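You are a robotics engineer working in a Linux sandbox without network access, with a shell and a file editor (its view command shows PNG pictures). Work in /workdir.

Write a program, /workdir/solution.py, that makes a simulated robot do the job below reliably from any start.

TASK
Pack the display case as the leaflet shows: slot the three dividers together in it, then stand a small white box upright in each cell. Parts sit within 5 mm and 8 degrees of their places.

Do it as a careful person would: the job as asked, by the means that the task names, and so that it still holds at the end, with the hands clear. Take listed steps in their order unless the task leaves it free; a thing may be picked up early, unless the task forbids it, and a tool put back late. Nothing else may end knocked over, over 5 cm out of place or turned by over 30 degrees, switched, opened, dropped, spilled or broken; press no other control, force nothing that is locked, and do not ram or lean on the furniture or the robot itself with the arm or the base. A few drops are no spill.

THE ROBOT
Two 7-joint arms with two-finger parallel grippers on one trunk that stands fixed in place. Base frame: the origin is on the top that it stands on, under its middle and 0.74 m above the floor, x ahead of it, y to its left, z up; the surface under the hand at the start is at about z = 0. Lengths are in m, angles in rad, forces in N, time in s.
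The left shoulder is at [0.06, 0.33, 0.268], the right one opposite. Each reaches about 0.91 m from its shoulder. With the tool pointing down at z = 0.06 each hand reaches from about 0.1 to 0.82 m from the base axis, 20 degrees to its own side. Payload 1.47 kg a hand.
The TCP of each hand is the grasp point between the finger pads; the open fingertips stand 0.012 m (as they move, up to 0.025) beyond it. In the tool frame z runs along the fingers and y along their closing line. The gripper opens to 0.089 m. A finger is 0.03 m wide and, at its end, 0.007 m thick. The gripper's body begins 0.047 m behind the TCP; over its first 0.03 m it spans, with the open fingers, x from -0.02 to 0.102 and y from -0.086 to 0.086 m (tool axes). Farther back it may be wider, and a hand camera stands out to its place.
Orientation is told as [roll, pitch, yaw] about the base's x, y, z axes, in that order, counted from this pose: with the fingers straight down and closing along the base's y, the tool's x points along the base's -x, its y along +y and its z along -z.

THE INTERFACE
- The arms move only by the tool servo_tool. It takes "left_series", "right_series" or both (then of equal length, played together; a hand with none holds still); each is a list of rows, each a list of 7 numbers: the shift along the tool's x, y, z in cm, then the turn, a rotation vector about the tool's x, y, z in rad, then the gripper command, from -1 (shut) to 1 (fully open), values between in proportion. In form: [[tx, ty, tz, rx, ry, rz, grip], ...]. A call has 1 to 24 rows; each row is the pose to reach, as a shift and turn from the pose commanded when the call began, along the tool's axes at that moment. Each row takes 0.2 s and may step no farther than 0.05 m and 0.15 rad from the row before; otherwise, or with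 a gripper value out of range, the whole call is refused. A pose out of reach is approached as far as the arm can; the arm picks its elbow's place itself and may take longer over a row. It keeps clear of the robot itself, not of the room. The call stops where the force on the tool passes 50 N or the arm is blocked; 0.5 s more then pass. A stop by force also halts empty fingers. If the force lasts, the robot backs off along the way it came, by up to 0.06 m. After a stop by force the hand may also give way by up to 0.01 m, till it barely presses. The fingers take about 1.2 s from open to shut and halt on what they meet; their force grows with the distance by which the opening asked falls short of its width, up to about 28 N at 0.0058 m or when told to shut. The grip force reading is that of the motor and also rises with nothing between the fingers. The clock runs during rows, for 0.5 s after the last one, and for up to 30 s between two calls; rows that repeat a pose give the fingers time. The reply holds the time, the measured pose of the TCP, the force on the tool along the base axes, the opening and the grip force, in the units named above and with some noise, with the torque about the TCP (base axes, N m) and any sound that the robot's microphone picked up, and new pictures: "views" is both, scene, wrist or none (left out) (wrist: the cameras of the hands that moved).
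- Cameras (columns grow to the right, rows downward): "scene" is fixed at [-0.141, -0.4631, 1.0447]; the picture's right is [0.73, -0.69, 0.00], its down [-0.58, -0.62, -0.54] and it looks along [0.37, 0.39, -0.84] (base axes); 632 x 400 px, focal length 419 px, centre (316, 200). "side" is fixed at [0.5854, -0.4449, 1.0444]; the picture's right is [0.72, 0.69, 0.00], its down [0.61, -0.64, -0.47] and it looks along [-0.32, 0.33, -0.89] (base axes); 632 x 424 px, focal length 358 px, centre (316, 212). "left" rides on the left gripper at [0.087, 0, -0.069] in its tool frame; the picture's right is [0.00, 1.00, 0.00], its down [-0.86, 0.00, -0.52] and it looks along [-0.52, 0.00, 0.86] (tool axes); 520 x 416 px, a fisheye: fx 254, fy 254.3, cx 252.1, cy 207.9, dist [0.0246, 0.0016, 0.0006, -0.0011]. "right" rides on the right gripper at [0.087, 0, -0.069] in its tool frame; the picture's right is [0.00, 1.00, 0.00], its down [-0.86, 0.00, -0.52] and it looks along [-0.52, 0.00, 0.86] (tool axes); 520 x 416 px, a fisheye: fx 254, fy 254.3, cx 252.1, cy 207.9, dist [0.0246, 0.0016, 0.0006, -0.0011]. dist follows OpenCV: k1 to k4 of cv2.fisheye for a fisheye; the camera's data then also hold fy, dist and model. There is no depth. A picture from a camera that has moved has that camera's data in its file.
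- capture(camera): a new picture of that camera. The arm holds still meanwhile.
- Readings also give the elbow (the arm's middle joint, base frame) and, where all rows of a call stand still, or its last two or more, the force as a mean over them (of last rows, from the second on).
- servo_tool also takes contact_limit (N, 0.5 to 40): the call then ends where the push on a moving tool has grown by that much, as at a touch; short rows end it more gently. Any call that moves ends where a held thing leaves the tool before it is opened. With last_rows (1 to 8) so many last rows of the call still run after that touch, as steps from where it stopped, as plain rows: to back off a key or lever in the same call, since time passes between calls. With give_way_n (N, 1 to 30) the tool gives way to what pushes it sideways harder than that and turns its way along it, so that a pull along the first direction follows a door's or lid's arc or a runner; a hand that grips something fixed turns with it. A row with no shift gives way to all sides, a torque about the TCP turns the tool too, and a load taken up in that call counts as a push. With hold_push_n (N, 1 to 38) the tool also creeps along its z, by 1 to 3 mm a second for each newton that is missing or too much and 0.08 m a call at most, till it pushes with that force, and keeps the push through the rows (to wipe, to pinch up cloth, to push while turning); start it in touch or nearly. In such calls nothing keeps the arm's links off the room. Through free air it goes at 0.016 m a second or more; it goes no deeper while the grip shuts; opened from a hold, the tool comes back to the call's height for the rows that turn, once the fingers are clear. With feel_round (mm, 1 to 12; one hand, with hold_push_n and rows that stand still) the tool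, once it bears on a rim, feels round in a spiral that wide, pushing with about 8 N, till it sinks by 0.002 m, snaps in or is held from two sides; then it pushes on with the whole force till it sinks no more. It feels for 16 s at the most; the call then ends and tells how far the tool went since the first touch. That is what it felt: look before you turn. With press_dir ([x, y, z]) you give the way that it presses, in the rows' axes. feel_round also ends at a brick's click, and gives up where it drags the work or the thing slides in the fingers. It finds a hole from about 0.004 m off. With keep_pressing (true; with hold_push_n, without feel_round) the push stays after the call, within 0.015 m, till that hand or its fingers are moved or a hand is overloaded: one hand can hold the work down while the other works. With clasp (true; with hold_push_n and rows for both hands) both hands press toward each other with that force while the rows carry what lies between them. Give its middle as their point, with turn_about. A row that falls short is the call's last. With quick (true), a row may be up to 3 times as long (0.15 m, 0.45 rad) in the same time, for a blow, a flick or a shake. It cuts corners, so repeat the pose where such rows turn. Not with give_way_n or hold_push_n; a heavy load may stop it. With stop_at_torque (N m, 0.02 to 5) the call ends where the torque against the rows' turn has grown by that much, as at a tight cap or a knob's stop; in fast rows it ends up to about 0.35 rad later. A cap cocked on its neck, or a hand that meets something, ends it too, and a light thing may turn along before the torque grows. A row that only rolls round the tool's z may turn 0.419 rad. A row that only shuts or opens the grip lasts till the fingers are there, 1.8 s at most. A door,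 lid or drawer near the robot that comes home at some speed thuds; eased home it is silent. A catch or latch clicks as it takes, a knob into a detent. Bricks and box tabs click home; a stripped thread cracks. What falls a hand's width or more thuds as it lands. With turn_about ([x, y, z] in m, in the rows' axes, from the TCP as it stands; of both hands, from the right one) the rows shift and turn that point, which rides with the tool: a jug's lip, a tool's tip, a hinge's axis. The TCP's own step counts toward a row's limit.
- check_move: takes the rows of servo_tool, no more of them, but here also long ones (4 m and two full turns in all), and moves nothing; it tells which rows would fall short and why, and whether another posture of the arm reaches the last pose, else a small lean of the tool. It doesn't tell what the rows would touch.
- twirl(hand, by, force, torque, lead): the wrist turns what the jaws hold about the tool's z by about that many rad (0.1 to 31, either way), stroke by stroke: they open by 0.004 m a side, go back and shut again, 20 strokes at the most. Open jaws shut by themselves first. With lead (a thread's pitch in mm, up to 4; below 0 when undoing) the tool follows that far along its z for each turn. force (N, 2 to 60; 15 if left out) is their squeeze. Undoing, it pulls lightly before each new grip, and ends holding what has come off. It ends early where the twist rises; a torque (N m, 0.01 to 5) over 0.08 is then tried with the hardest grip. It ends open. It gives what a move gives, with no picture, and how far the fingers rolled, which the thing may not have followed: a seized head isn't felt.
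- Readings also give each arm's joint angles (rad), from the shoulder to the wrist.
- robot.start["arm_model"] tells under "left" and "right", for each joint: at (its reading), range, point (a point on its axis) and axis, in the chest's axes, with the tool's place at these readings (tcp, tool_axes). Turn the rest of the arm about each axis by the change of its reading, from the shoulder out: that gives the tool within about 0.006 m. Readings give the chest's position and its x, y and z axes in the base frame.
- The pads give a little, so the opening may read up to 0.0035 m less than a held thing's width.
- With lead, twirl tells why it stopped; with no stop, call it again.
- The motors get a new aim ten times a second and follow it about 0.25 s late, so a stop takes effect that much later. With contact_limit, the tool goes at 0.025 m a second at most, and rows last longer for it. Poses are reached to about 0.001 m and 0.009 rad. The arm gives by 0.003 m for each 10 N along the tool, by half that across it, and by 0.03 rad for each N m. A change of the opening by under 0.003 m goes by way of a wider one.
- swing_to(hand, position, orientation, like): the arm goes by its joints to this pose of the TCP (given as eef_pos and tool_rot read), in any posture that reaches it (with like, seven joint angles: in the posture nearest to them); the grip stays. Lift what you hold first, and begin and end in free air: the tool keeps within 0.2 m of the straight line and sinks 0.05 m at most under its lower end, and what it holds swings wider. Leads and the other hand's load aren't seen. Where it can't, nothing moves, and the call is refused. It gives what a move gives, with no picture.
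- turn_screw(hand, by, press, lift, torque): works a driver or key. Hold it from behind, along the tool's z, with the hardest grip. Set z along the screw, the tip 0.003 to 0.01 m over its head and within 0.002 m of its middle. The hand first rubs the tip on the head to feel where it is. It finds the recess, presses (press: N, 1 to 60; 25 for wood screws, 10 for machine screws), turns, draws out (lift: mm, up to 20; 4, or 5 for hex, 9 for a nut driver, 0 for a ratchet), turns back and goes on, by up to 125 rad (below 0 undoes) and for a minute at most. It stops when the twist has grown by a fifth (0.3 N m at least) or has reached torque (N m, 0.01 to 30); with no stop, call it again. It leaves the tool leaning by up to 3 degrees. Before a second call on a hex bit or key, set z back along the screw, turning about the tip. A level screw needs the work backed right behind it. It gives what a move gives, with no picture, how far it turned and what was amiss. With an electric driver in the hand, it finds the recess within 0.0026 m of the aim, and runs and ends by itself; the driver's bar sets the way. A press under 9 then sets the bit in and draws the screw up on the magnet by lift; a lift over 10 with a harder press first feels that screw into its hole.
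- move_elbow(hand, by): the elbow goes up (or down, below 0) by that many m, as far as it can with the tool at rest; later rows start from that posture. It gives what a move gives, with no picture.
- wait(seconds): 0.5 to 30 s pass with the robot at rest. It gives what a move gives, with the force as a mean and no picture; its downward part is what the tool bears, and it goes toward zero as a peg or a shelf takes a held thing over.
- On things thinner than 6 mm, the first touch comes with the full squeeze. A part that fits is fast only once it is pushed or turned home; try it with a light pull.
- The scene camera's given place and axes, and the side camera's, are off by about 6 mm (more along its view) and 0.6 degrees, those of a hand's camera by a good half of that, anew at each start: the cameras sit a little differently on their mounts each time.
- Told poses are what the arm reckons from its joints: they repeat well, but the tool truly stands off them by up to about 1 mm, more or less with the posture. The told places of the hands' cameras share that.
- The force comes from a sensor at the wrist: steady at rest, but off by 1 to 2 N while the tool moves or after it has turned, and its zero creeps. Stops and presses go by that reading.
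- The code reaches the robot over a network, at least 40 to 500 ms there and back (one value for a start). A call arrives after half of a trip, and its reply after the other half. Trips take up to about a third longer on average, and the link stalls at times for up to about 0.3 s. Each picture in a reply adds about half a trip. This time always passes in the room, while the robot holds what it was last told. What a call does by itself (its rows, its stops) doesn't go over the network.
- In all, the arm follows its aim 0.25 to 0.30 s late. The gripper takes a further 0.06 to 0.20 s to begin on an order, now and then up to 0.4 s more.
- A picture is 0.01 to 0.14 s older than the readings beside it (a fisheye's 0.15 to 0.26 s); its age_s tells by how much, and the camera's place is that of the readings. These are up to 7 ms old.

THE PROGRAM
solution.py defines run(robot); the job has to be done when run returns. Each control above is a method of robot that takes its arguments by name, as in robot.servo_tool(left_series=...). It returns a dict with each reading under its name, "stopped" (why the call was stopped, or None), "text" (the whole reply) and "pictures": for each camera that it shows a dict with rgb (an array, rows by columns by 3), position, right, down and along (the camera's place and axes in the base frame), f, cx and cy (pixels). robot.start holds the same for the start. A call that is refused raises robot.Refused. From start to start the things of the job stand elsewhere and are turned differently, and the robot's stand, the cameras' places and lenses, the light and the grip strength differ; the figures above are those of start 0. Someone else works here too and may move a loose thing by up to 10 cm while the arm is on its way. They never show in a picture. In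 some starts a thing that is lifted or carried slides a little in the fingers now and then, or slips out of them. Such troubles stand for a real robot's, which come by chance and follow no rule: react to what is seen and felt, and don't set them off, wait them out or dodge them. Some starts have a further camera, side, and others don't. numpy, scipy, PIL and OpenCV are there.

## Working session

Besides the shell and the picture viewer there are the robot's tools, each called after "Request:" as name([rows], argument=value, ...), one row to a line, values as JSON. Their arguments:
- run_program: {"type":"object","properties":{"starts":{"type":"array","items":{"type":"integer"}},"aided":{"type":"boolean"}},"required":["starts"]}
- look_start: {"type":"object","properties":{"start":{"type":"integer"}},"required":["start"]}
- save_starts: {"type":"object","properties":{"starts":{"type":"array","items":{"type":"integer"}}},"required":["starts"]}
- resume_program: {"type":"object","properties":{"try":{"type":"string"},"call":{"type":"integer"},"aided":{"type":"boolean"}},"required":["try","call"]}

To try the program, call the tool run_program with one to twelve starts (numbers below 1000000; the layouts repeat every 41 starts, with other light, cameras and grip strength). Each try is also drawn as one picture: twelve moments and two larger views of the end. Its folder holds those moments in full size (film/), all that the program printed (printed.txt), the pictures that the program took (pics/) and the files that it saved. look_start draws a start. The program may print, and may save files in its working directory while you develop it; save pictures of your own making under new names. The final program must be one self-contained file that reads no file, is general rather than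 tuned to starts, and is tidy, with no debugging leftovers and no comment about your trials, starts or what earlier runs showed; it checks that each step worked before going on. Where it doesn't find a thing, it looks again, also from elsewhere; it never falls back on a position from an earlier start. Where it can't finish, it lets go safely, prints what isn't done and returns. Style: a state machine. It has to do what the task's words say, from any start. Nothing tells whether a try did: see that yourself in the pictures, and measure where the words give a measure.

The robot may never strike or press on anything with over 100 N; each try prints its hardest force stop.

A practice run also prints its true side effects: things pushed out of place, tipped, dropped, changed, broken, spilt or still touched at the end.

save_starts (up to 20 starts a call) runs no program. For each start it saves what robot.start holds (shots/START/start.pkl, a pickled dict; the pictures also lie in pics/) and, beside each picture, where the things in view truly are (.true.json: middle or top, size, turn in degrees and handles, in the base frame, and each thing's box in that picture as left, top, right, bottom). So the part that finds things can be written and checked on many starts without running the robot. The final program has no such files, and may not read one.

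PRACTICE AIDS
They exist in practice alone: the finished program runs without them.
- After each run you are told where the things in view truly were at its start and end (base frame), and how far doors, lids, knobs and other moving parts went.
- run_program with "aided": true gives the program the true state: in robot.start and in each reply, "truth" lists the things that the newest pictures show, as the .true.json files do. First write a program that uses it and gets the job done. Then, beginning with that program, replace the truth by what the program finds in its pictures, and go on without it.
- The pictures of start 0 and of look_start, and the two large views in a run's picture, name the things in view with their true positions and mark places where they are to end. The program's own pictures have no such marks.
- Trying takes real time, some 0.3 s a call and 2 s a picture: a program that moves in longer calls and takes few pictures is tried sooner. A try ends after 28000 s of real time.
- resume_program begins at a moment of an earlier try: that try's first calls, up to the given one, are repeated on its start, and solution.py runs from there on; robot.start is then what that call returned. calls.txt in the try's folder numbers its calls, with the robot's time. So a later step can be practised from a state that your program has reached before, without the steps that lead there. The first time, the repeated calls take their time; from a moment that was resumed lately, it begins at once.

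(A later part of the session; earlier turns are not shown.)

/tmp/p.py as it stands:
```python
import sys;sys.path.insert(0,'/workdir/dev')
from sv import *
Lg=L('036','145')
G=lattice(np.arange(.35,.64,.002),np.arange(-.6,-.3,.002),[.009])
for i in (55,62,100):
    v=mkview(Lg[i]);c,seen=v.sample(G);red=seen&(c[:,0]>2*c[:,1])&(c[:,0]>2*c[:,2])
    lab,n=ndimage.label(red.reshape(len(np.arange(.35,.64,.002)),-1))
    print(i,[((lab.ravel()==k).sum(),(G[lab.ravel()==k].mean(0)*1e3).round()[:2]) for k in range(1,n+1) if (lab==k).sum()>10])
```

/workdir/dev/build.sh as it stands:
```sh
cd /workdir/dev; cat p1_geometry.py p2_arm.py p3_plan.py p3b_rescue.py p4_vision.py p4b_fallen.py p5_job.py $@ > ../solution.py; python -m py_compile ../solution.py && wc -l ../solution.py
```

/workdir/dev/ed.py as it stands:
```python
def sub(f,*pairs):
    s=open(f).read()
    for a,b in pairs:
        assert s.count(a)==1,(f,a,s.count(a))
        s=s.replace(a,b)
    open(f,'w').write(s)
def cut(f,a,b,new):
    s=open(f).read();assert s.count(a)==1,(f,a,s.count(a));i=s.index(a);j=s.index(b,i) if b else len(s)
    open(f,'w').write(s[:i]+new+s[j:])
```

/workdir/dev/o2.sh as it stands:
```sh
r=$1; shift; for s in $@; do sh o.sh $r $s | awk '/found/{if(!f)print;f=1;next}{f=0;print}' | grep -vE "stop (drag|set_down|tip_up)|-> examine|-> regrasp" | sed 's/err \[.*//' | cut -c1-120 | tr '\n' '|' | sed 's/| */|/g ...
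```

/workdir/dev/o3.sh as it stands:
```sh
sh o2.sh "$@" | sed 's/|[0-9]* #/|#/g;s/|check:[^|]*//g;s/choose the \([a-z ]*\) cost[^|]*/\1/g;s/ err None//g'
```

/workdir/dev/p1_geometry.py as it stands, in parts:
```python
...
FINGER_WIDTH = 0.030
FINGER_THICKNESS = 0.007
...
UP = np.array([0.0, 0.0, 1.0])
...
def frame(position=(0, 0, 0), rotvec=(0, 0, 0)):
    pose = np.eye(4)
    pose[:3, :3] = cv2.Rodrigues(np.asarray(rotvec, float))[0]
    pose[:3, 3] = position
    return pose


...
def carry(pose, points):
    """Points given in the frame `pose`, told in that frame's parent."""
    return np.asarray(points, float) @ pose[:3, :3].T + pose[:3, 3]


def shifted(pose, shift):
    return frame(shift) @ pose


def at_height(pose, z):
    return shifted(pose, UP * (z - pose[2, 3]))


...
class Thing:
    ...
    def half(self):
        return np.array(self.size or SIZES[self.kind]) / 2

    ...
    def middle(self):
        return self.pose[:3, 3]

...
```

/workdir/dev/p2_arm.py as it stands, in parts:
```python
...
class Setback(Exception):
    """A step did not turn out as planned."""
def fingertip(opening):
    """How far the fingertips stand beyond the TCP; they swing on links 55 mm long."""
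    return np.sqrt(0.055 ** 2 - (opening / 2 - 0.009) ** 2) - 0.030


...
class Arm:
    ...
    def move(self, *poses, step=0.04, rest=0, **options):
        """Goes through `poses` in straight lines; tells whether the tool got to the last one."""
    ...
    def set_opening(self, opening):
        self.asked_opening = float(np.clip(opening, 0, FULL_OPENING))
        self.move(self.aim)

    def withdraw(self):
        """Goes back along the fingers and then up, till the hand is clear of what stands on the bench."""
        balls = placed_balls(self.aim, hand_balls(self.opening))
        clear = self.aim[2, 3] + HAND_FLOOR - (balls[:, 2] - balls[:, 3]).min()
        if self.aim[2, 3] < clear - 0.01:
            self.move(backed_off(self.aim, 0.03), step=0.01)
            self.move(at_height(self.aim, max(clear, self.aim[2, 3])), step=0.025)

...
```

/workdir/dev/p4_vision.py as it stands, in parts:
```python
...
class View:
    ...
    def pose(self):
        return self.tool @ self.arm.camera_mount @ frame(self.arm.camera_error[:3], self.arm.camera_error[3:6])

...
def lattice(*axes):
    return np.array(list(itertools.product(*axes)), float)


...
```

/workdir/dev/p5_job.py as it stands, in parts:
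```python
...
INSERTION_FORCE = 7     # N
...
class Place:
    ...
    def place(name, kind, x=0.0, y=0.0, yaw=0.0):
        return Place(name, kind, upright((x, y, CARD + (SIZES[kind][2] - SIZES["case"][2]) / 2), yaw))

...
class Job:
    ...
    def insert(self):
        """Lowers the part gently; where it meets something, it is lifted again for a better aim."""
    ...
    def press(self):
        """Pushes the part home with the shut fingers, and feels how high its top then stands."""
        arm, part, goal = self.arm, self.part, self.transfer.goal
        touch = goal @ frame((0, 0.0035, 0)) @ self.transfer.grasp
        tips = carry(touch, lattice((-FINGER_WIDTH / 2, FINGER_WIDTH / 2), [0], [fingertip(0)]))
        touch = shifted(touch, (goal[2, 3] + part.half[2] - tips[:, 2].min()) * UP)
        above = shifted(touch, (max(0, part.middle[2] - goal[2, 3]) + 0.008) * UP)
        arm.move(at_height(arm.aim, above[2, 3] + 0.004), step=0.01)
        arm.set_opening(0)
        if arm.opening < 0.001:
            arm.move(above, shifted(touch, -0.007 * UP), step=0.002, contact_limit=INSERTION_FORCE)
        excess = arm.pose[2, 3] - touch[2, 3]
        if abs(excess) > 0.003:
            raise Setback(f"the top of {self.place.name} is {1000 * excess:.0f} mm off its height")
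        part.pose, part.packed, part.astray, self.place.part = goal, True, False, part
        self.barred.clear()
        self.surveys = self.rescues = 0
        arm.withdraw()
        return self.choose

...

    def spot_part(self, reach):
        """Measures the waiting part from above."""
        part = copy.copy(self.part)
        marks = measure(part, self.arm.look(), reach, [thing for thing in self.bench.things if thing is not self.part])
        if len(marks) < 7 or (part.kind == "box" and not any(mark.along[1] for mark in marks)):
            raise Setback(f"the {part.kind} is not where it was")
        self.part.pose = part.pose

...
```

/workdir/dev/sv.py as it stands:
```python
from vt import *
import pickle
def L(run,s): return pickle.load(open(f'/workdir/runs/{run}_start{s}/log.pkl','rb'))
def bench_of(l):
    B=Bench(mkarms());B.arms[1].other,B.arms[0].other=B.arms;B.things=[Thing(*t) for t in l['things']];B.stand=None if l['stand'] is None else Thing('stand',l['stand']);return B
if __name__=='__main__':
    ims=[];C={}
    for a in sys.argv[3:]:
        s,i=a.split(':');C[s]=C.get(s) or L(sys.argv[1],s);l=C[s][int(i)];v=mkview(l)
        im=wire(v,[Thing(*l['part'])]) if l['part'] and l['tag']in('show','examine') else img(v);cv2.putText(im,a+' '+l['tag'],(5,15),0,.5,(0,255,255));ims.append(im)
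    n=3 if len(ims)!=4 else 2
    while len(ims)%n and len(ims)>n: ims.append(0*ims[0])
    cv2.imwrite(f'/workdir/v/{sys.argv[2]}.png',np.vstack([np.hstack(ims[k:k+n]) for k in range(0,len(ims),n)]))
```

```bash
cd /workdir/dev; sed -i 's/c,seen=v.sample(G);/c,seen=[a[0] for a in v.sample(G[None])];/' /tmp/p.py; OMP_NUM_THREADS=1 python /tmp/p.py;  python sv.py 036 h143 143:29 143:30 143:31; sed -n 1,110p p4_vision.py
```

```text
55 [(np.int64(12), array([ 463., -440.])), (np.int64(215), array([ 561., -489.]))]
62 [(np.int64(11), array([ 456., -471.])), (np.int64(205), array([ 559., -510.]))]
100 [(np.int64(42), array([ 458., -475.])), (np.int64(229), array([ 561., -516.]))]


# ------------------------------------------------------------------------------ pictures

STRIPE_SIDE = 0.0165    # the two pink stripes on a box's top, from its middle
BOX_ROUNDING = 0.002
CARDS = ("short divider", "long divider", "stand")


class View:
    """A picture from a hand's camera, with the place that it was taken from."""

    def __init__(self, picture, arm):
        self.rgb = picture["rgb"].astype(np.float32) + 4
        self.usual_red = np.median(self.rgb[..., 0])
        self.arm, self.tool = arm, arm.pose
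        self.robot_balls = np.r_[arm.link_balls(arm.joints), arm.other.balls()]
        self.focus = np.array([picture["f"], picture["fy"]])
        self.centre = np.array([picture["cx"], picture["cy"]])
        self.distortion = np.r_[picture["dist"][::-1], 1]
        self.clear = self.clear_of_hand(arm.opening)

    @property
    def pose(self):
        return self.tool @ self.arm.camera_mount @ frame(self.arm.camera_error[:3], self.arm.camera_error[3:6])

    @property
    def eye(self):
        return self.pose[:3, 3]

    def pixels(self, points):
        local = carry(inverse(self.pose), points)
        radius = np.maximum(np.hypot(local[..., 0], local[..., 1]), 1e-9)
        angle = np.minimum(np.arctan2(radius, local[..., 2]), 1.5)
        scale = angle * np.polyval(self.distortion, angle ** 2) / radius
        return self.centre + self.focus * (1 + self.arm.camera_error[6]) * local[..., :2] * scale[..., None]

    def rays(self):
        """The direction in which each pixel looks."""
        rows, columns = np.indices(self.clear.shape)
        flat = (np.dstack([columns, rows]) - self.centre) / (self.focus * (1 + self.arm.camera_error[6]))
        angles = np.linspace(0, 1.5, 100)
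        angle = np.interp(np.linalg.norm(flat, axis=-1), angles * np.polyval(self.distortion, angles ** 2), angles)
        return np.dstack([unit(flat) * np.sin(angle)[..., None], np.cos(angle)]) @ self.pose[:3, :3].T

    def clear_of_hand(self, opening):
        """2 where the picture shows the room, 1 on the gripper, 0 outside the lens's circle."""
        lens, mask = np.zeros(self.rgb.shape[:2], np.uint8), np.full(self.rgb.shape[:2], 2, np.uint8)
        cv2.circle(lens, self.centre.astype(int).tolist(), int(1.06 * self.focus[0]), 1, -1)
        tip, pad = fingertip(opening), opening / 2
        solids = [[(x, y, z) for x in (-0.02, 0.03) for y in (-0.05, 0, 0.05) for z in (-0.058, -0.07)]]
        finger = ((-0.001, -0.002), (0.009, -0.002), (-0.001, 0.06), (0.016, 0.04))
        links = ((0, 0.04), (0.028, 0.042), (0.05, 0.09), (-0.01, 0.09))
        for side, outline in itertools.product((-1, 1), (finger, links)):
            solids.append([(x, side * (pad + y), tip - z) for x in (-0.017, 0.017) for y, z in outline])
        for solid in solids:
            cv2.fillConvexPoly(mask, cv2.convexHull(self.pixels(carry(self.tool, solid)).astype(np.int32)), 1)
        return (lens * mask).astype(np.float32)

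    def blurred(self, width):
        view = copy.copy(self)
        view.rgb = cv2.GaussianBlur(self.rgb, (0, 0), width)
        return view

    def sample(self, points, hiders=()):
        """The colours at a table of points, and whether each point is in sight."""
        pixels = self.pixels(points).astype(np.float32)
        before_fingers = (points - self.tool[:3, 3]) @ self.tool[:3, 0] > 0.02
        seen = cv2.remap(self.clear, pixels, None, cv2.INTER_LINEAR) + before_fingers > 1.99
        for thing in hiders:
            seen &= ~thing.hides(points, self.eye)
        return np.maximum(cv2.remap(self.rgb, pixels, None, cv2.INTER_LINEAR), 4), seen


def ramp(values, low, high):
    return np.clip((values - low) / (high - low), 0, 1)


def brownness(colours):
    red, green, blue = np.moveaxis(colours, -1, 0)
    return ramp(blue / red, 0.82, 0.7) * ramp(blue / green, 0.93, 0.86) * ramp(green / red, 1.02, 0.95)


def pinkness(colours):
    return np.log(colours[..., 0] / colours[..., 1])


def lattice(*axes):
    return np.array(list(itertools.product(*axes)), float)


# ------------------------------------------------------------------------------ finding things
# A likeness tells, for each of many upright poses, how much (0 to 1) a view looks as if the
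# thing stood there. `look(probes)` gives the colours at points of the thing's own frame.


def outline_probes(half_length, half_width, margin):
    """Three points by each side of a rectangle, `margin` outside it."""
    shares = np.array([-0.65, 0, 0.65])
    return np.r_[lattice((-half_length - margin, half_length + margin), shares * half_width, [0]),
                 lattice((-half_width - margin, half_width + margin), shares * half_length, [0])[:, (1, 0, 2)]]


def lighter_inside(inside, outside):
    sides = ramp(inside[..., 0] / outside[..., 0], 1.04, 1.3).reshape(-1, 4, 3).mean(axis=2)
    return 0.75 * sides.mean(axis=1) + 0.25 * sides.min(axis=1)


def case_likeness(look, half):
    inside, outside = (brownness(look(outline_probes(*half[:2], margin) + UP * half[2])) for margin in (-0.007, 0.005))
```

View /workdir/v/h143.png

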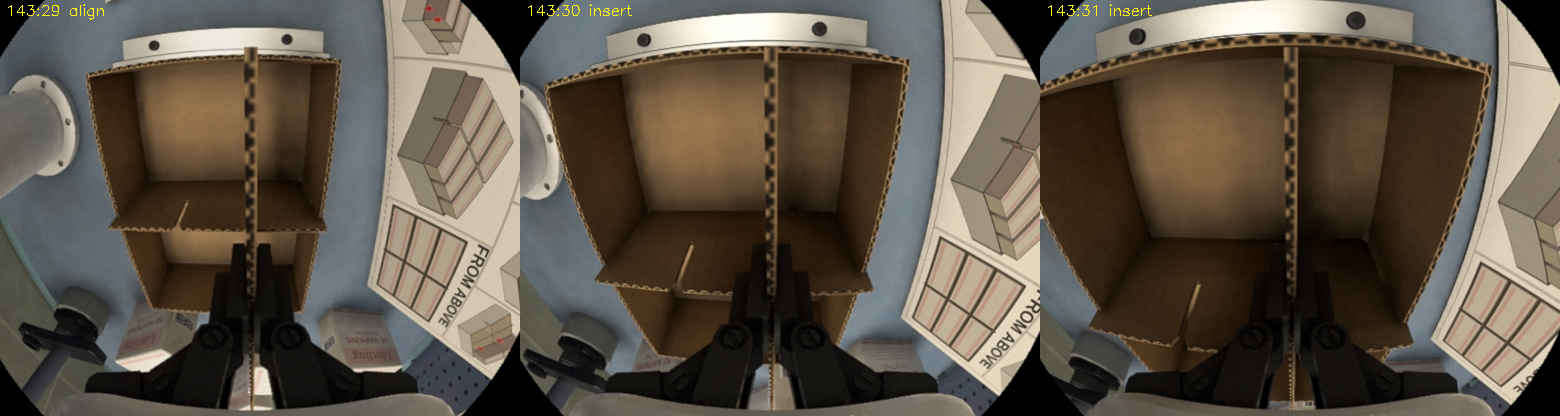

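```bash
cd /workdir/dev; cat > /tmp/e.py <<'EOF'
import sys; sys.path.insert(0,'/workdir/dev')
from ed import *
sub('p5_job.py',
('''        arm, part, goal = self.arm, self.part, self.transfer.goal
        touch = goal @ frame((0, 0.0035, 0)) @ self.transfer.grasp
        tips = carry(touch, lattice((-FINGER_WIDTH / 2, FINGER_WIDTH / 2), [0], [fingertip(0)]))
        touch = shifted(touch, (goal[2, 3] + part.half[2] - tips[:, 2].min()) * UP)
        above = shifted(touch, (max(0, part.middle[2] - goal[2, 3]) + 0.008) * UP)
        arm.move(at_height(arm.aim, above[2, 3] + 0.004), step=0.01)
        arm.set_opening(0)
        if arm.opening < 0.001:
            arm.move(above, shifted(touch, -0.007 * UP), step=0.002, contact_limit=INSERTION_FORCE)
        excess = arm.pose[2, 3] - touch[2, 3]
        if abs(excess) > 0.003:
            raise Setback(f"the top of {self.place.name} is {1000 * excess:.0f} mm off its height")
        part.pose, part.packed, part.astray, self.place.part = goal, True, False, part
        self.barred.clear()
        self.surveys = self.rescues = 0
        arm.withdraw()
''','''        part, excess = self.part, self.feel_top(finger=1)
        if excess < -0.003:
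            excess = self.feel_top(finger=-1)
        if abs(excess) > 0.003:
            raise Setback(f"the top of {self.place.name} is {1000 * excess:.0f} mm off its height")
        part.pose, part.packed, part.astray, self.place.part = self.transfer.goal, True, False, part
        self.barred.clear()
        self.surveys = self.rescues = 0
        self.arm.withdraw()
'''),
('''    def spot_part(self, reach):
''','''    def feel_top(self, finger):
        """Presses on the part in its place with one of the shut fingers; gives how much too high its top is."""
        arm, part, goal = self.arm, self.part, self.transfer.goal
        touch = goal @ frame((0, finger * FINGER_THICKNESS / 2, 0)) @ self.transfer.grasp
        tips = carry(touch, lattice((-FINGER_WIDTH / 2, FINGER_WIDTH / 2), [0], [fingertip(0)]))
        touch = shifted(touch, (goal[2, 3] + part.half[2] - tips[:, 2].min()) * UP)
        above = shifted(touch, (max(0, part.middle[2] - goal[2, 3]) + 0.008) * UP)
        arm.move(at_height(arm.aim, above[2, 3] + 0.004), step=0.01)
        arm.set_opening(0)
        if arm.opening < 0.001:
            arm.move(above, shifted(touch, -0.007 * UP), step=0.002, contact_limit=INSERTION_FORCE)
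        return arm.pose[2, 3] - touch[2, 3]

    def spot_part(self, reach):
'''))
EOF
python /tmp/e.py; sh build.sh spy.py
```

```text
2585 ../solution.py
```

Request:
run_program(starts=[148,149,150,151,152,153,154,155,156,157,158,159])

```text
start 148: the program ran to its end; ended at 1800 s after 990 calls; force stops 0; side effects: none; picture: runs/037_start148/film.png
truly, at the start (base frame, m): short divider middle [0.281, 0.581, 0.052], turned -121.0 degrees; long divider middle [0.334, 0.549, 0.052], turned -121.0 degrees; long divider middle [0.387, 0.517, 0.052], turned -121.0 degrees; small white box middle [0.148, -0.021, 0.058], turned 19.0 degrees; small white box middle [0.327, -0.094, 0.058], turned -2.0 degrees; small white box middle [0.383, 0.02, 0.058], turned -93.0 degrees; small white box middle [0.078, -0.14, 0.058], turned -93.0 degrees; small white box middle [0.284, -0.19, 0.058], turned 6.0 degrees; small white box middle [0.475, -0.198, 0.058], turned -36.0 degrees; divider stand middle [0.334, 0.549, 0.015], turned -121.0 degrees; display case middle [0.285, 0.25, 0.04], turned -90.0 degrees; leaflet middle [0.636, 0.309, 0.133], turned -90.0 degrees
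truly, at the end (base frame, m): short divider middle [0.284, 0.251, 0.047], turned -180.0 degrees; long divider middle [0.313, 0.251, 0.047], turned -91.0 degrees; long divider middle [0.434, 0.239, 0.06], turned -169.0 degrees; small white box middle [0.148, -0.021, 0.058], turned 19.0 degrees; small white box middle [0.327, -0.094, 0.058], turned -2.0 degrees; small white box middle [0.383, 0.02, 0.058], turned -93.0 degrees; small white box middle [0.078, -0.14, 0.058], turned -93.0 degrees; small white box middle [0.284, -0.19, 0.058], turned 6.0 degrees; small white box middle [0.475, -0.198, 0.058], turned -36.0 degrees
Setback: the long divider is not in the fingers, which stand 0 mm apart
Setback: the long divider is not in the fingers, which stand 18 mm apart
Setback: the long divider is not in the fingers, which stand 9 mm apart
Setback: the long divider is not in the fingers, which stand 9 mm apart
Setback: the long divider is not in the fingers, which stand 7 mm apart
Setback: the long divider is not in the fingers, which stand 7 mm apart
Setback: the long divider is not in the fingers, which stand 7 mm apart
Setback: the long divider is not in the fingers, which stand 8 mm apart
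Setback: the long divider is not in the fingers, which stand 7 mm apart
Setback: the long divider is not in the fingers, which stand 7 mm apart
Setback: the long divider is not in the fingers, which stand 14 mm apart
Setback: the long divider is not in the fingers, which stand 9 mm apart
Setback: the long divider is not in the fingers, which stand 7 mm apart
Setback: the long divider is not in the fingers, which stand 16 mm apart
Setback: the long divider is not in the fingers, which stand 16 mm apart
Setback: the long divider is not in the fingers, which stand 9 mm apart
Setback: the long divider is not in the fingers, which stand 8 mm apart
Not in place: the near long divider, the far left box, the far right box, the near left box, the near right box, the middle left box, the middle right box.

start 149: the program ran to its end; ended at 756 s after 496 calls; force stops 0; side effects: none; picture: runs/037_start149/film.png
truly, at the start (base frame, m): short divider middle [0.286, 0.517, 0.052], turned -97.0 degrees; long divider middle [0.348, 0.51, 0.052], turned -97.0 degrees; long divider middle [0.41, 0.502, 0.052], turned -97.0 degrees; small white box middle [0.206, -0.006, 0.058], turned 104.0 degrees; small white box middle [0.079, -0.18, 0.058], turned -154.0 degrees; small white box middle [0.428, 0.138, 0.058], turned 97.0 degrees; small white box middle [0.271, -0.228, 0.058], turned 95.0 degrees; small white box middle [0.319, -0.021, 0.058], turned -57.0 degrees; small white box middle [0.509, -0.138, 0.058], turned -13.0 degrees; leaflet middle [0.578, 0.327, 0.133], turned -92.0 degrees; divider stand middle [0.348, 0.51, 0.015], turned -97.0 degrees; display case middle [0.285, 0.25, 0.04], turned -90.0 degrees
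truly, at the end (base frame, m): short divider middle [0.286, 0.25, 0.047], turned -180.0 degrees; long divider middle [0.315, 0.251, 0.047], turned -90.0 degrees; long divider middle [0.257, 0.251, 0.047], turned 90.0 degrees; small white box middle [0.228, 0.19, 0.061], turned 90.0 degrees; small white box middle [0.286, 0.311, 0.061], turned -90.0 degrees; small white box middle [0.343, 0.312, 0.061], turned 90.0 degrees; small white box middle [0.286, 0.189, 0.061], turned 90.0 degrees; small white box middle [0.229, 0.311, 0.061], turned -90.0 degrees; small white box middle [0.342, 0.19, 0.061], turned 90.0 degrees
The case is packed.

start 150: the program ran to its end; ended at 916 s after 499 calls; force stops 0; side effects: none; picture: runs/037_start150/film.png
truly, at the start (base frame, m): short divider middle [0.335, 0.198, 0.052], turned -102.0 degrees; long divider middle [0.395, 0.186, 0.052], turned -102.0 degrees; long divider middle [0.456, 0.173, 0.052], turned -102.0 degrees; small white box middle [0.121, -0.448, 0.058], turned -156.0 degrees; small white box middle [0.146, -0.642, 0.058], turned 9.0 degrees; small white box middle [0.295, -0.383, 0.058], turned 9.0 degrees; small white box middle [0.302, -0.551, 0.058], turned -88.0 degrees; small white box middle [0.442, -0.303, 0.058], turned 57.0 degrees; small white box middle [0.473, -0.457, 0.058], turned -56.0 degrees; display case middle [0.285, -0.15, 0.04], turned -90.0 degrees; leaflet middle [0.619, -0.127, 0.133], turned -89.0 degrees; divider stand middle [0.395, 0.186, 0.015], turned -102.0 degrees
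truly, at the end (base frame, m): short divider middle [0.285, -0.15, 0.047], turned -180.0 degrees; long divider middle [0.314, -0.15, 0.047], turned -89.0 degrees; long divider middle [0.256, -0.15, 0.047], turned -90.0 degrees; small white box middle [0.286, -0.209, 0.061], turned -89.0 degrees; small white box middle [0.228, -0.21, 0.061], turned -89.0 degrees; small white box middle [0.285, -0.089, 0.061], turned 90.0 degrees; small white box middle [0.343, -0.21, 0.061], turned -90.0 degrees; small white box middle [0.227, -0.089, 0.061], turned 90.0 degrees; small white box middle [0.342, -0.088, 0.061], turned 90.0 degrees
The case is packed.

start 151: the program ran to its end; ended at 884 s after 527 calls; force stops 0; side effects: none; picture: runs/037_start151/film.png
truly, at the start (base frame, m): short divider middle [0.186, 0.097, 0.052], turned -67.0 degrees; long divider middle [0.243, 0.121, 0.052], turned -67.0 degrees; long divider middle [0.3, 0.145, 0.052], turned -67.0 degrees; small white box middle [0.09, -0.496, 0.058], turned -70.0 degrees; small white box middle [0.161, -0.707, 0.058], turned -67.0 degrees; small white box middle [0.254, -0.53, 0.058], turned 92.0 degrees; small white box middle [0.317, -0.666, 0.058], turned -95.0 degrees; small white box middle [0.426, -0.457, 0.058], turned 2.0 degrees; small white box middle [0.478, -0.577, 0.058], turned 58.0 degrees; leaflet middle [0.625, -0.178, 0.133], turned -89.0 degrees; display case middle [0.285, -0.25, 0.04], turned -90.0 degrees; divider stand middle [0.243, 0.121, 0.015], turned -67.0 degrees
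truly, at the end (base frame, m): short divider middle [0.285, -0.249, 0.047], turned -180.0 degrees; long divider middle [0.313, -0.249, 0.047], turned -90.0 degrees; long divider middle [0.257, -0.249, 0.047], turned -90.0 degrees; small white box middle [0.228, -0.31, 0.061], turned 90.0 degrees; small white box middle [0.284, -0.189, 0.061], turned 90.0 degrees; small white box middle [0.344, -0.31, 0.061], turned 90.0 degrees; small white box middle [0.283, -0.311, 0.061], turned 89.0 degrees; small white box middle [0.228, -0.188, 0.061], turned 90.0 degrees; small white box middle [0.341, -0.188, 0.061], turned -90.0 degrees
Setback: the box is not in the fingers, which stand 0 mm apart
The case is packed.

start 152: the program ran to its end; ended at 859 s after 579 calls; force stops 0; side effects: none; picture: runs/037_start152/film.png
truly, at the start (base frame, m): short divider middle [0.205, 0.033, 0.052], turned -73.0 degrees; long divider middle [0.264, 0.052, 0.052], turned -73.0 degrees; long divider middle [0.324, 0.07, 0.052], turned -73.0 degrees; small white box middle [0.09, -0.459, 0.058], turned -175.0 degrees; small white box middle [0.106, -0.568, 0.058], turned 93.0 degrees; small white box middle [0.34, -0.496, 0.058], turned 36.0 degrees; small white box middle [0.213, -0.603, 0.058], turned -117.0 degrees; small white box middle [0.507, -0.561, 0.058], turned 27.0 degrees; small white box middle [0.317, -0.737, 0.058], turned -162.0 degrees; divider stand middle [0.264, 0.052, 0.015], turned -73.0 degrees; leaflet middle [0.57, -0.159, 0.133], turned -101.0 degrees; display case middle [0.285, -0.25, 0.04], turned -90.0 degrees
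truly, at the end (base frame, m): short divider middle [0.286, -0.25, 0.047], turned 0.0 degrees; long divider middle [0.314, -0.249, 0.047], turned -90.0 degrees; long divider middle [0.257, -0.25, 0.047], turned -90.0 degrees; small white box middle [0.284, -0.311, 0.061], turned 90.0 degrees; small white box middle [0.343, -0.189, 0.061], turned -89.0 degrees; small white box middle [0.229, -0.189, 0.061], turned -90.0 degrees; small white box middle [0.228, -0.31, 0.061], turned -90.0 degrees; small white box middle [0.343, -0.31, 0.061], turned 90.0 degrees; small white box middle [0.286, -0.19, 0.061], turned 89.0 degrees
Setback: the box is not in the fingers, which stand 0 mm apart
Setback: the box is not in the fingers, which stand 0 mm apart
The case is packed.

start 153: the program ran to its end; ended at 779 s after 502 calls; force stops 0; side effects: none; picture: runs/037_start153/film.png
truly, at the start (base frame, m): short divider middle [0.163, 0.473, 0.052], turned -79.0 degrees; long divider middle [0.224, 0.485, 0.052], turned -79.0 degrees; long divider middle [0.285, 0.498, 0.052], turned -79.0 degrees; small white box middle [0.298, -0.106, 0.058], turned -164.0 degrees; small white box middle [0.202, -0.271, 0.058], turned -104.0 degrees; small white box middle [0.13, -0.012, 0.058], turned 90.0 degrees; small white box middle [0.308, -0.249, 0.058], turned -70.0 degrees; small white box middle [0.468, -0.068, 0.058], turned -22.0 degrees; small white box middle [0.446, -0.254, 0.058], turned 170.0 degrees; leaflet middle [0.576, 0.24, 0.133], turned -77.0 degrees; display case middle [0.285, 0.15, 0.04], turned -90.0 degrees; divider stand middle [0.224, 0.485, 0.015], turned -79.0 degrees
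truly, at the end (base frame, m): short divider middle [0.285, 0.15, 0.047], turned -180.0 degrees; long divider middle [0.256, 0.15, 0.047], turned 90.0 degrees; long divider middle [0.313, 0.149, 0.047], turned -90.0 degrees; small white box middle [0.229, 0.09, 0.061], turned -90.0 degrees; small white box middle [0.286, 0.089, 0.061], turned -90.0 degrees; small white box middle [0.342, 0.21, 0.061], turned 90.0 degrees; small white box middle [0.286, 0.211, 0.061], turned 90.0 degrees; small white box middle [0.229, 0.21, 0.061], turned 90.0 degrees; small white box middle [0.343, 0.09, 0.061], turned -90.0 degrees
The case is packed.

start 154: the program ran to its end; ended at 1272 s after 712 calls; force stops 0; side effects: none; picture: runs/037_start154/film.png
truly, at the start (base frame, m): short divider middle [0.267, 0.45, 0.052], turned -90.0 degrees; long divider middle [0.329, 0.449, 0.052], turned -90.0 degrees; long divider middle [0.391, 0.449, 0.052], turned -90.0 degrees; small white box middle [0.144, -0.062, 0.058], turned 77.0 degrees; small white box middle [0.212, -0.218, 0.058], turned 17.0 degrees; small white box middle [0.398, -0.078, 0.058], turned -169.0 degrees; small white box middle [0.347, -0.23, 0.058], turned 57.0 degrees; small white box middle [0.491, -0.243, 0.058], turned -76.0 degrees; small white box middle [0.448, 0.077, 0.058], turned 99.0 degrees; leaflet middle [0.617, 0.143, 0.133], turned -93.0 degrees; display case middle [0.285, 0.15, 0.04], turned -90.0 degrees; divider stand middle [0.329, 0.449, 0.015], turned -90.0 degrees
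truly, at the end (base frame, m): short divider middle [0.286, 0.151, 0.047], turned -180.0 degrees; long divider middle [0.315, 0.151, 0.047], turned -90.0 degrees; long divider middle [0.258, 0.151, 0.047], turned -90.0 degrees; small white box middle [0.341, 0.212, 0.061], turned 90.0 degrees; small white box middle [0.284, 0.211, 0.061], turned 90.0 degrees; small white box middle [0.229, 0.089, 0.061], turned -90.0 degrees; small white box middle [0.343, 0.089, 0.061], turned 90.0 degrees; small white box middle [0.228, 0.21, 0.061], turned 90.0 degrees; small white box middle [0.285, 0.089, 0.061], turned 89.0 degrees
Setback: the box is not in the fingers, which stand 0 mm apart
Setback: the box is not in the fingers, which stand 0 mm apart
The case is packed.

start 155: the program ran to its end; ended at 814 s after 497 calls; force stops 0; side effects: none; picture: runs/037_start155/film.png
truly, at the start (base frame, m): short divider middle [0.321, 0.465, 0.052], turned -83.0 degrees; long divider middle [0.383, 0.473, 0.052], turned -83.0 degrees; long divider middle [0.444, 0.481, 0.052], turned -83.0 degrees; small white box middle [0.127, 0.129, 0.058], turned -107.0 degrees; small white box middle [0.153, -0.119, 0.058], turned -115.0 degrees; small white box middle [0.463, 0.146, 0.058], turned -91.0 degrees; small white box middle [0.428, -0.124, 0.058], turned -105.0 degrees; small white box middle [0.288, -0.13, 0.058], turned 68.0 degrees; small white box middle [0.379, -0.301, 0.058], turned -35.0 degrees; display case middle [0.285, 0.15, 0.04], turned -90.0 degrees; divider stand middle [0.383, 0.473, 0.015], turned -83.0 degrees; leaflet middle [0.619, 0.17, 0.133], turned -90.0 degrees
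truly, at the end (base frame, m): short divider middle [0.285, 0.15, 0.047], turned 0.0 degrees; long divider middle [0.314, 0.15, 0.047], turned -90.0 degrees; long divider middle [0.257, 0.15, 0.047], turned -90.0 degrees; small white box middle [0.286, 0.212, 0.061], turned -89.0 degrees; small white box middle [0.285, 0.087, 0.061], turned -90.0 degrees; small white box middle [0.343, 0.21, 0.061], turned -90.0 degrees; small white box middle [0.228, 0.089, 0.061], turned -90.0 degrees; small white box middle [0.228, 0.211, 0.061], turned 90.0 degrees; small white box middle [0.343, 0.089, 0.061], turned 90.0 degrees
The case is packed.

start 156: the program ran to its end; ended at 942 s after 560 calls; force stops 0; side effects: none; picture: runs/037_start156/film.png
truly, at the start (base frame, m): short divider middle [0.157, 0.484, 0.052], turned -66.0 degrees; long divider middle [0.214, 0.508, 0.052], turned -66.0 degrees; long divider middle [0.271, 0.533, 0.052], turned -66.0 degrees; small white box middle [0.184, -0.147, 0.058], turned 79.0 degrees; small white box middle [0.21, -0.305, 0.058], turned -167.0 degrees; small white box middle [0.223, -0.039, 0.058], turned 1.0 degrees; small white box middle [0.361, -0.241, 0.058], turned -93.0 degrees; small white box middle [0.368, -0.106, 0.058], turned 97.0 degrees; small white box middle [0.557, -0.23, 0.058], turned 37.0 degrees; leaflet middle [0.53, 0.122, 0.133], turned -88.0 degrees; display case middle [0.285, 0.15, 0.04], turned -90.0 degrees; divider stand middle [0.214, 0.508, 0.015], turned -66.0 degrees
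truly, at the end (base frame, m): short divider middle [0.285, 0.15, 0.047], turned -180.0 degrees; long divider middle [0.256, 0.15, 0.047], turned 90.0 degrees; long divider middle [0.314, 0.15, 0.047], turned -90.0 degrees; small white box middle [0.227, 0.088, 0.061], turned 90.0 degrees; small white box middle [0.285, 0.09, 0.061], turned -88.0 degrees; small white box middle [0.285, 0.209, 0.061], turned 91.0 degrees; small white box middle [0.228, 0.212, 0.061], turned 90.0 degrees; small white box middle [0.341, 0.212, 0.061], turned 90.0 degrees; small white box middle [0.344, 0.09, 0.061], turned 90.0 degrees
Setback: the box is not in the fingers, which stand 18 mm apart
The case is packed.

start 157: the program ran to its end; ended at 862 s after 545 calls; force stops 0; side effects: none; picture: runs/037_start157/film.png
truly, at the start (base frame, m): short divider middle [0.173, 0.5, 0.052], turned -82.0 degrees; long divider middle [0.235, 0.509, 0.052], turned -82.0 degrees; long divider middle [0.296, 0.517, 0.052], turned -82.0 degrees; small white box middle [0.13, 0.093, 0.058], turned 102.0 degrees; small white box middle [0.25, -0.072, 0.058], turned -80.0 degrees; small white box middle [0.342, 0.036, 0.058], turned -81.0 degrees; small white box middle [0.453, -0.217, 0.058], turned 171.0 degrees; small white box middle [0.093, -0.095, 0.058], turned 75.0 degrees; small white box middle [0.554, -0.078, 0.058], turned -155.0 degrees; display case middle [0.285, 0.25, 0.04], turned -90.0 degrees; divider stand middle [0.235, 0.509, 0.015], turned -82.0 degrees; leaflet middle [0.535, 0.391, 0.133], turned -89.0 degrees
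truly, at the end (base frame, m): short divider middle [0.286, 0.25, 0.047], turned 180.0 degrees; long divider middle [0.315, 0.25, 0.047], turned -90.0 degrees; long divider middle [0.258, 0.25, 0.047], turned 90.0 degrees; small white box middle [0.343, 0.313, 0.061], turned 90.0 degrees; small white box middle [0.285, 0.189, 0.061], turned -90.0 degrees; small white box middle [0.228, 0.311, 0.061], turned 90.0 degrees; small white box middle [0.229, 0.19, 0.061], turned -89.0 degrees; small white box middle [0.286, 0.312, 0.061], turned 90.0 degrees; small white box middle [0.343, 0.19, 0.061], turned -90.0 degrees
Setback: the long divider is not in the fingers, which stand 0 mm apart
The case is packed.

start 158: the program ran to its end; ended at 963 s after 597 calls; force stops 0; side effects: none; picture: runs/037_start158/film.png
truly, at the start (base frame, m): short divider middle [0.207, 0.086, 0.052], turned -85.0 degrees; long divider middle [0.269, 0.091, 0.052], turned -85.0 degrees; long divider middle [0.331, 0.097, 0.052], turned -85.0 degrees; small white box middle [0.534, -0.583, 0.058], turned 106.0 degrees; small white box middle [0.122, -0.495, 0.058], turned 4.0 degrees; small white box middle [0.327, -0.502, 0.058], turned 158.0 degrees; small white box middle [0.304, -0.679, 0.058], turned -142.0 degrees; small white box middle [0.47, -0.372, 0.058], turned 85.0 degrees; small white box middle [0.132, -0.716, 0.058], turned -140.0 degrees; leaflet middle [0.635, -0.194, 0.133], turned -91.0 degrees; divider stand middle [0.269, 0.091, 0.015], turned -85.0 degrees; display case middle [0.285, -0.25, 0.04], turned -90.0 degrees
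truly, at the end (base frame, m): short divider middle [0.285, -0.249, 0.047], turned 0.0 degrees; long divider middle [0.313, -0.249, 0.047], turned -90.0 degrees; long divider middle [0.256, -0.249, 0.047], turned -90.0 degrees; small white box middle [0.285, -0.188, 0.061], turned -89.0 degrees; small white box middle [0.228, -0.31, 0.061], turned 90.0 degrees; small white box middle [0.343, -0.311, 0.061], turned 90.0 degrees; small white box middle [0.286, -0.311, 0.061], turned 91.0 degrees; small white box middle [0.342, -0.188, 0.061], turned -89.0 degrees; small white box middle [0.227, -0.189, 0.061], turned 91.0 degrees
Setback: the box is not in the fingers, which stand 0 mm apart
Setback: the box is not in the fingers, which stand 0 mm apart
The case is packed.

start 159: the program ran to its end; ended at 770 s after 514 calls; force stops 0; side effects: none; picture: runs/037_start159/film.png
truly, at the start (base frame, m): short divider middle [0.166, 0.532, 0.052], turned -58.0 degrees; long divider middle [0.219, 0.565, 0.052], turned -58.0 degrees; long divider middle [0.271, 0.598, 0.052], turned -58.0 degrees; small white box middle [0.121, 0.007, 0.058], turned 135.0 degrees; small white box middle [0.153, -0.149, 0.058], turned 119.0 degrees; small white box middle [0.438, 0.255, 0.058], turned 121.0 degrees; small white box middle [0.302, -0.128, 0.058], turned -132.0 degrees; small white box middle [0.421, 0.029, 0.058], turned -40.0 degrees; small white box middle [0.614, -0.063, 0.058], turned -50.0 degrees; display case middle [0.285, 0.25, 0.04], turned -90.0 degrees; divider stand middle [0.219, 0.565, 0.015], turned -58.0 degrees; leaflet middle [0.622, 0.293, 0.133], turned -91.0 degrees
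truly, at the end (base frame, m): short divider middle [0.286, 0.25, 0.047], turned -180.0 degrees; long divider middle [0.314, 0.25, 0.047], turned -91.0 degrees; long divider middle [0.257, 0.25, 0.047], turned -90.0 degrees; small white box middle [0.287, 0.311, 0.061], turned -91.0 degrees; small white box middle [0.229, 0.311, 0.061], turned -90.0 degrees; small white box middle [0.343, 0.312, 0.061], turned 90.0 degrees; small white box middle [0.229, 0.19, 0.061], turned -90.0 degrees; small white box middle [0.342, 0.191, 0.061], turned 90.0 degrees; small white box middle [0.285, 0.191, 0.061], turned 89.0 degrees
The case is packed.
```

```bash
cd /workdir/dev; sh o3.sh 037 148 | cut -c1-2300; sh o3.sh 037 156 | cut -c1-900; grep -c "   miss" ../runs/037_start*/out.txt | sed 's/.*start//;s/.out.txt//' | tr '\n' ' '
```

```text
== 148|#16 short divider left|#23 far long divider left|#30 near long divider left|stop bring row 8 (left hand): the held thing left the tool; [356.9 438. 227.8] F [0.1, -0.3, 0.0]|HEARD thud|found long divider 0.85 [354. 520. 30.] tilt 91|#41 rescue seize left first -1 cost 2.6 slant 0.1 at [0. 9. 0.] suits False|stop seize row 9 (left hand): the force on the tool changed [356.8 515.8 41.2] F [-0.4, 0.2, 0.8]|#41 seize left -> lift_out|#41 regrasp left -> show|stop show row 9 (left hand): the held thing left the tool; [341.5 247.6 248.2] F [0.3, -0.2, 0.0]|HEARD thud|>>> Setback: the long divider is not in the fingers, which stand 18 mm apart|found long divider 0.65 [354. 233. 93.] tilt 90|#48 rescue seize left first 0 cost 1.2 slant 1.3 at [94.1 0. 42.1] suits True|#48 seize left -> lift_out|>>> Setback: the long divider is not in the fingers, which stand 9 mm apart|stop recover row 3 (left hand): the force on the tool changed [425.9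 303.1 95.8] F [0.8, 0.1, 5.0]|found long divider 0.73 [352. 233. 93.] tilt 90|#55 rescue seize left first 0 cost 1.6 slant 1.1 at [90. 0. 38.5] suits True|#55 seize left -> lift_out|>>> Setback: the long divider is not in the fingers, which stand 9 mm apart|stop recover row 7 (left hand): the force on the tool changed [427.3 297.8 85.5] F [2.2, -2.4, 6.3]|found long divider 0.74 [403. 220. 69.] tilt 75|#62 rescue seize left first 0 cost 0.8 slant 1.1 at [-50. 0. 38.5] suits True|#62 seize left -> lift_out|>>> Setback: the long divider is not in the fingers, which stand 7 mm apart|stop recover row 2 (left hand): the force on the tool changed [439.9 271.6 64.3] F [4.1, -2.0, 6.6]|found long divider 0.76 [408. 221. 67.] tilt 75|#69 rescue seize left first 0 cost 0.8 slant 1.1 at [50. 0. 38.5] suits True|#69 seize left -> lift_out|>>> Setback: the long divider is not in the fingers, which stand 7 mm apart|stop recover row 2 (left hand): the force on the tool changed [446.4 271.3 64.5] F [4.8, -1.8, 5.7]|found long divider 0.75 [411. 224. 66.] tilt 76|#76 rescue seize left first 0 cost 0.8 slant 1.1 at [-30. 0. 38.5] suits True|#76 seize left -> lift_out|>>> Setback: the long divider is not in the fingers, which stand 7 mm apart|stop recover row 2 (left hand): the force on the tool changed [433.9 268.9 71.4] F [3.8, -2.1, 6.6]|found 
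== 156|#17 short divider left|#24 far long divider left|#31 near long divider left|hold #38 0.89 [-0.2 -0. 3.9 -0.3 -0. ]|#38 far left box left|#44 far right box right|#50 near left box right|#56 near right box left|#62 middle left box right|hold #66 0.95 [ 0.5 0. -20.1 0.2 0.1]|stop bring row 4 (right hand): the held thing left the tool; [227.8 -14.9 281.1] F [0.0, 0.0, -0.1]|HEARD thud|>>> Setback: the box is not in the fingers, which stand 18 mm apart|found box 1.05 [216. -48. 57.] tilt 1|#73 middle left box right|#79 middle right box right|#87 inspect right -> finish|>>> The case is packed.|#87 finish right -> None|real s 1200 cpu 81|
148:0 149:0 150:0 151:0 152:0 153:1 154:0 155:0 156:0 157:0 158:0 159:0 
```

```bash
cd /workdir/dev; python sv.py 037 h148 148:46 148:60 148:67; grep -n "def grips" -B8 -A8 p2_arm.py; grep -n "def set_opening" -A14 p2_arm.py; sed -n 1,165p p3b_rescue.py
```

```text
73-    @property
74-    def parked(self):
75-        return apart(self.pose, self.parking)[0] < 0.02
76-
77-    @property
78-    def holds(self):
79-        return bool(self.hold) and self.grips(self.hold.width)
80-
81:    def grips(self, width):
82-        return 0.85 * width - 0.0015 < self.opening < 1.22 * width + 0.001
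83-
84-    # kinematics
85-
86-    def links(self, joints):
87-        """How each link is displaced from its place in the arm model."""
88-        pose, result = np.eye(4), []
89-        for point, axis, angle in zip(self.points, self.axes, joints - self.rest):
236:    def set_opening(self, opening):
237-        self.asked_opening = float(np.clip(opening, 0, FULL_OPENING))
238-        self.move(self.aim)
239-
240-    def withdraw(self):
241-        """Goes back along the fingers and then up, till the hand is clear of what stands on the bench."""
242-        balls = placed_balls(self.aim, hand_balls(self.opening))
243-        clear = self.aim[2, 3] + HAND_FLOOR - (balls[:, 2] - balls[:, 3]).min()
244-        if self.aim[2, 3] < clear - 0.01:
245-            self.move(backed_off(self.aim, 0.03), step=0.01)
246-            self.move(at_height(self.aim, max(clear, self.aim[2, 3])), step=0.025)
247-
248-    def come_to_rest(self):
249-        self.readings.update(self.robot.wait(seconds=0.8))
250-

# ------------------------------------------------------------------------------ planning for fallen parts

SPAN_ROLL = 0.1         # of the hand, so that one finger comes down beside a flat divider before the other
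TIPPING_INSET = 0.007   # from the edge of a lying box to where the fingertips press on it
TIPPING_END = -0.034    # where they have got to, from that edge's foot, when the box is raised
TIPPING_LEAN = 0.5      # of that hand, away from the rising box
RAISED = 0.78           # the angle at which the box then stands
FOLLOW_THROUGH = 0.034  # by which the fingertips go down from there to push its foot under it
MOST_SLANT = 0.95       # of a hand that stands a box on the bench
PINCH_LEANS = (0, 0.35, -0.35, 0.7, -0.7)
STANDOFF = 0.08
OPEN_GROUND = (0.3, 0)  # where both arms reach best


@dataclass
class Seizure:
    """One way to take a part as it lies."""
    grasp: np.ndarray   # the tool's pose in the part's frame once the fingers have shut
    reach: np.ndarray   # its pose there as the fingers arrive
    opening: float
    cost: float
    first: int = 0      # where the fingers span a divider's height: the side of the one that leads
    arm: Arm = None

    @property
    def key(self):
        return tuple(self.reach.round(3).flat)


def regrasps_after(part, grasp):
    """A divider may have to be handed over; a box is righted by a quarter turn each time that it is stood down."""
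    if part.kind == "box":
        return np.ceil((slant_of(grasp) - MOST_SLANT) / (np.pi / 2))
    return not suits_packing(part, grasp)


def seizures(part):
    """Pinches on all four edges, also somewhat askew, and for a divider spans across either face."""
    x, y, z = part.half
    for edge, end, lean in itertools.product(range(4), (0, np.pi), PINCH_LEANS):
        offsets = np.arange(0.01, (z if edge % 2 else x) - 0.008, 0.02)
        for offset in (*offsets, *-offsets):
            grasp = pinch(part, end, offset, lean, edge)
            if part.distance(carry(part.pose @ grasp, CAMERA_PLACE)) < 0.028:
                continue
            cost = 0.7 * abs(lean) + 0.5 * abs(offset) / x + 2 * regrasps_after(part, grasp)
            yield Seizure(grasp, grasp, 2 * y + 0.008, cost + 1)
            for skew in (0, 0.25, -0.25, 0.5, -0.5):
                opening = min(2 * y / np.cos(skew) + 0.03 * abs(skew) + 0.016, FULL_OPENING)
                yield Seizure(grasp, grasp @ turned_about((0, 0, 0.012), (skew, 0, 0)), opening, cost + 2.5 * abs(skew))
    offsets = np.arange(-0.1, 0.11, 0.02) if part.kind != "box" else np.zeros(0)
    for face, end, lean, first in itertools.product((-1, 1), (0, np.pi), (0, 0.35, -0.35), (-1, 1)):
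        for offset in offsets[np.abs(offsets) < x - 0.018]:
            tips = frame((offset, 0, 0), (face * np.pi / 2, 0, 0)) @ tool_pose((0, 0, 0), end, lean)
            rolled = tips @ frame((0, first * 0.005, 0)) @ turned_about((0, first * z, 0), (first * SPAN_ROLL, 0, 0))
            tip = fingertip(FULL_OPENING)
            yield Seizure(backed_off(tips, tip - 0.003), backed_off(rolled, tip + 0.004), FULL_OPENING,
                          2.6 + 20 * abs(offset) + 2 * abs(lean), first)


def way_in(reach):
    """The poses by which the hand comes down to `reach`, the last stretch along its fingers."""
    before = backed_off(reach, 0.04)
    return [at_height(before, max(before[2, 3] + 0.03, HAND_FLOOR + 0.04)), before, reach]


def swept_hand(poses, opening):
    balls = hand_balls(opening)
    balls[balls[:, 3] > 0.015, 3] += 0.004
    return np.concatenate([placed_balls(shifted(a, share * (b - a)[:3, 3]), balls)
                           for a, b in zip(poses, poses[1:]) for share in (0, 0.15, 0.35, 0.6, 0.8)])


def spot_of(pose):
    return tuple((pose[:2, 3] / 0.04).round())


@dataclass
class Tipping:
    """The shut fingers press on a lying box by one edge and draw it back, as one tips a book off a shelf."""
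    hinge: np.ndarray   # on the edge below, which stays on the bench; x is level, toward the end that rises
    risen: float        # the angle at which the box lies
    turn: float         # of the hand, from the hinge's x
    arm: Arm = None
    grasp: np.ndarray = None    # in which the other hand takes the raised end, if it gets there

    @property
    def key(self):
        return spot_of(self.hinge), self.turn

    def stroke(self):
        """The tool's first and last pose."""
        x, _, z = carry(frame(rotvec=(0, -self.risen, 0)), (TIPPING_INSET, 0, SIZES["box"][1]))
        hand = tool_pose((FINGER_THICKNESS, 0, fingertip(0)), self.turn)
        return [self.hinge @ frame((tips, 0, z), (0, -TIPPING_LEAN, 0)) @ hand for tips in (x, TIPPING_END)]

    def outcome(self, pose, angle):
        return self.hinge @ frame(rotvec=(0, self.risen - angle, 0)) @ inverse(self.hinge) @ pose


class Rescue:
    """Works out how to get a fallen part back into a grasp that suits packing."""

    def __init__(self, bench, part):
        self.bench, self.part = bench, part
        solids = bench.solids([part])
        self.to_solids = np.array([inverse(solid.pose)[:3] for solid in solids])
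        self.halves = np.array([solid.half for solid in solids])

    def gap(self, balls):
        """The least gap between the balls and the bench with all that is on it."""
        local = self.to_solids[..., :3] @ balls[:, :3].T + self.to_solids[..., 3:]
        outside = np.maximum(np.abs(local) - self.halves[..., None], 0)
        distances = np.sqrt((outside ** 2).sum(axis=1).min(axis=0))
        return min((distances - balls[:, 3]).min(), self.bench.room(balls, self.bench.things))

    def tightness(self, poses, opening):
        gap = self.gap(swept_hand(poses, opening))
        return max(0, 1 - gap / 0.008) if gap > 0.0015 else np.inf

    def strain(self, poses):
        """What it costs the arms to take up their poses ({arm: pose}); infinite where a link would touch."""
        cost = sum(arm.strain(pose) for arm, pose in poses.items())
        links = {arm: arm.parked_balls for arm in self.bench.arms}
        for arm, pose in poses.items():
            joints = arm.elbow_up(pose) if np.isfinite(cost) else None
            if joints is None or abs(joints[6]) > 2.9:
                return np.inf
            links[arm] = arm.link_balls(joints)
        for arm, pose in poses.items():
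            hand = placed_balls(pose, hand_balls(0.05))
            gap = min(self.gap(links[arm][3:]) - 0.01, ball_gap(hand, links[arm][:6]) - 0.014,
                      ball_gap(np.r_[links[arm], hand], links[arm.other]) - 0.018)
            cost += max(0, 1 - gap / 0.04) if gap > 0 else np.inf
        return cost

    def worst_strain(self, stages):
        worst = max(arm.strain(pose) for poses in stages for arm, pose in poses.items())
        for poses in stages:
            if np.isfinite(worst):
                worst = max(worst, self.strain(poses))
        return worst

    def easiest_arm(self, poses):
        """(cost, arm) for the arm that goes through the poses most easily."""
        return min(((self.worst_strain([{arm: pose} for pose in poses]), arm) for arm in self.bench.arms), key=first_of)

    def seizure(self, pose, barred):
        """The best way to take the part if it lies at `pose`, or None."""
        options = [(option.cost + slant_of(pose @ option.reach) * (2.5 if option.first else 1), option)
                   for option in self.seizures if (pose @ option.reach)[2, 2] < 0.1 and option.key not in barred]
        best, least = None, np.inf
        for cost, option in sorted(options, key=first_of):
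            if cost > least - 0.2:
                break
            reach = pose @ option.reach
            if not option.first and reach[2, 3] < abs(reach[2, 1]) * option.opening / 2:
                continue
            shut = (pose @ option.grasp @ frame((0, -0.007 * option.first, -0.007))) if option.first else reach
            path = [*way_in(reach), shut, shifted(shut, 0.1 * UP)]
            cost += self.tightness(path, option.opening)
            if cost < least and self.gap(placed_balls(reach, hand_balls(width_in(self.part, option.grasp)))) < 0:
                continue
            if cost < least and (self.part.kind == "box" or suits_packing(self.part, option.grasp) or self.takeovers(option.grasp)):
```

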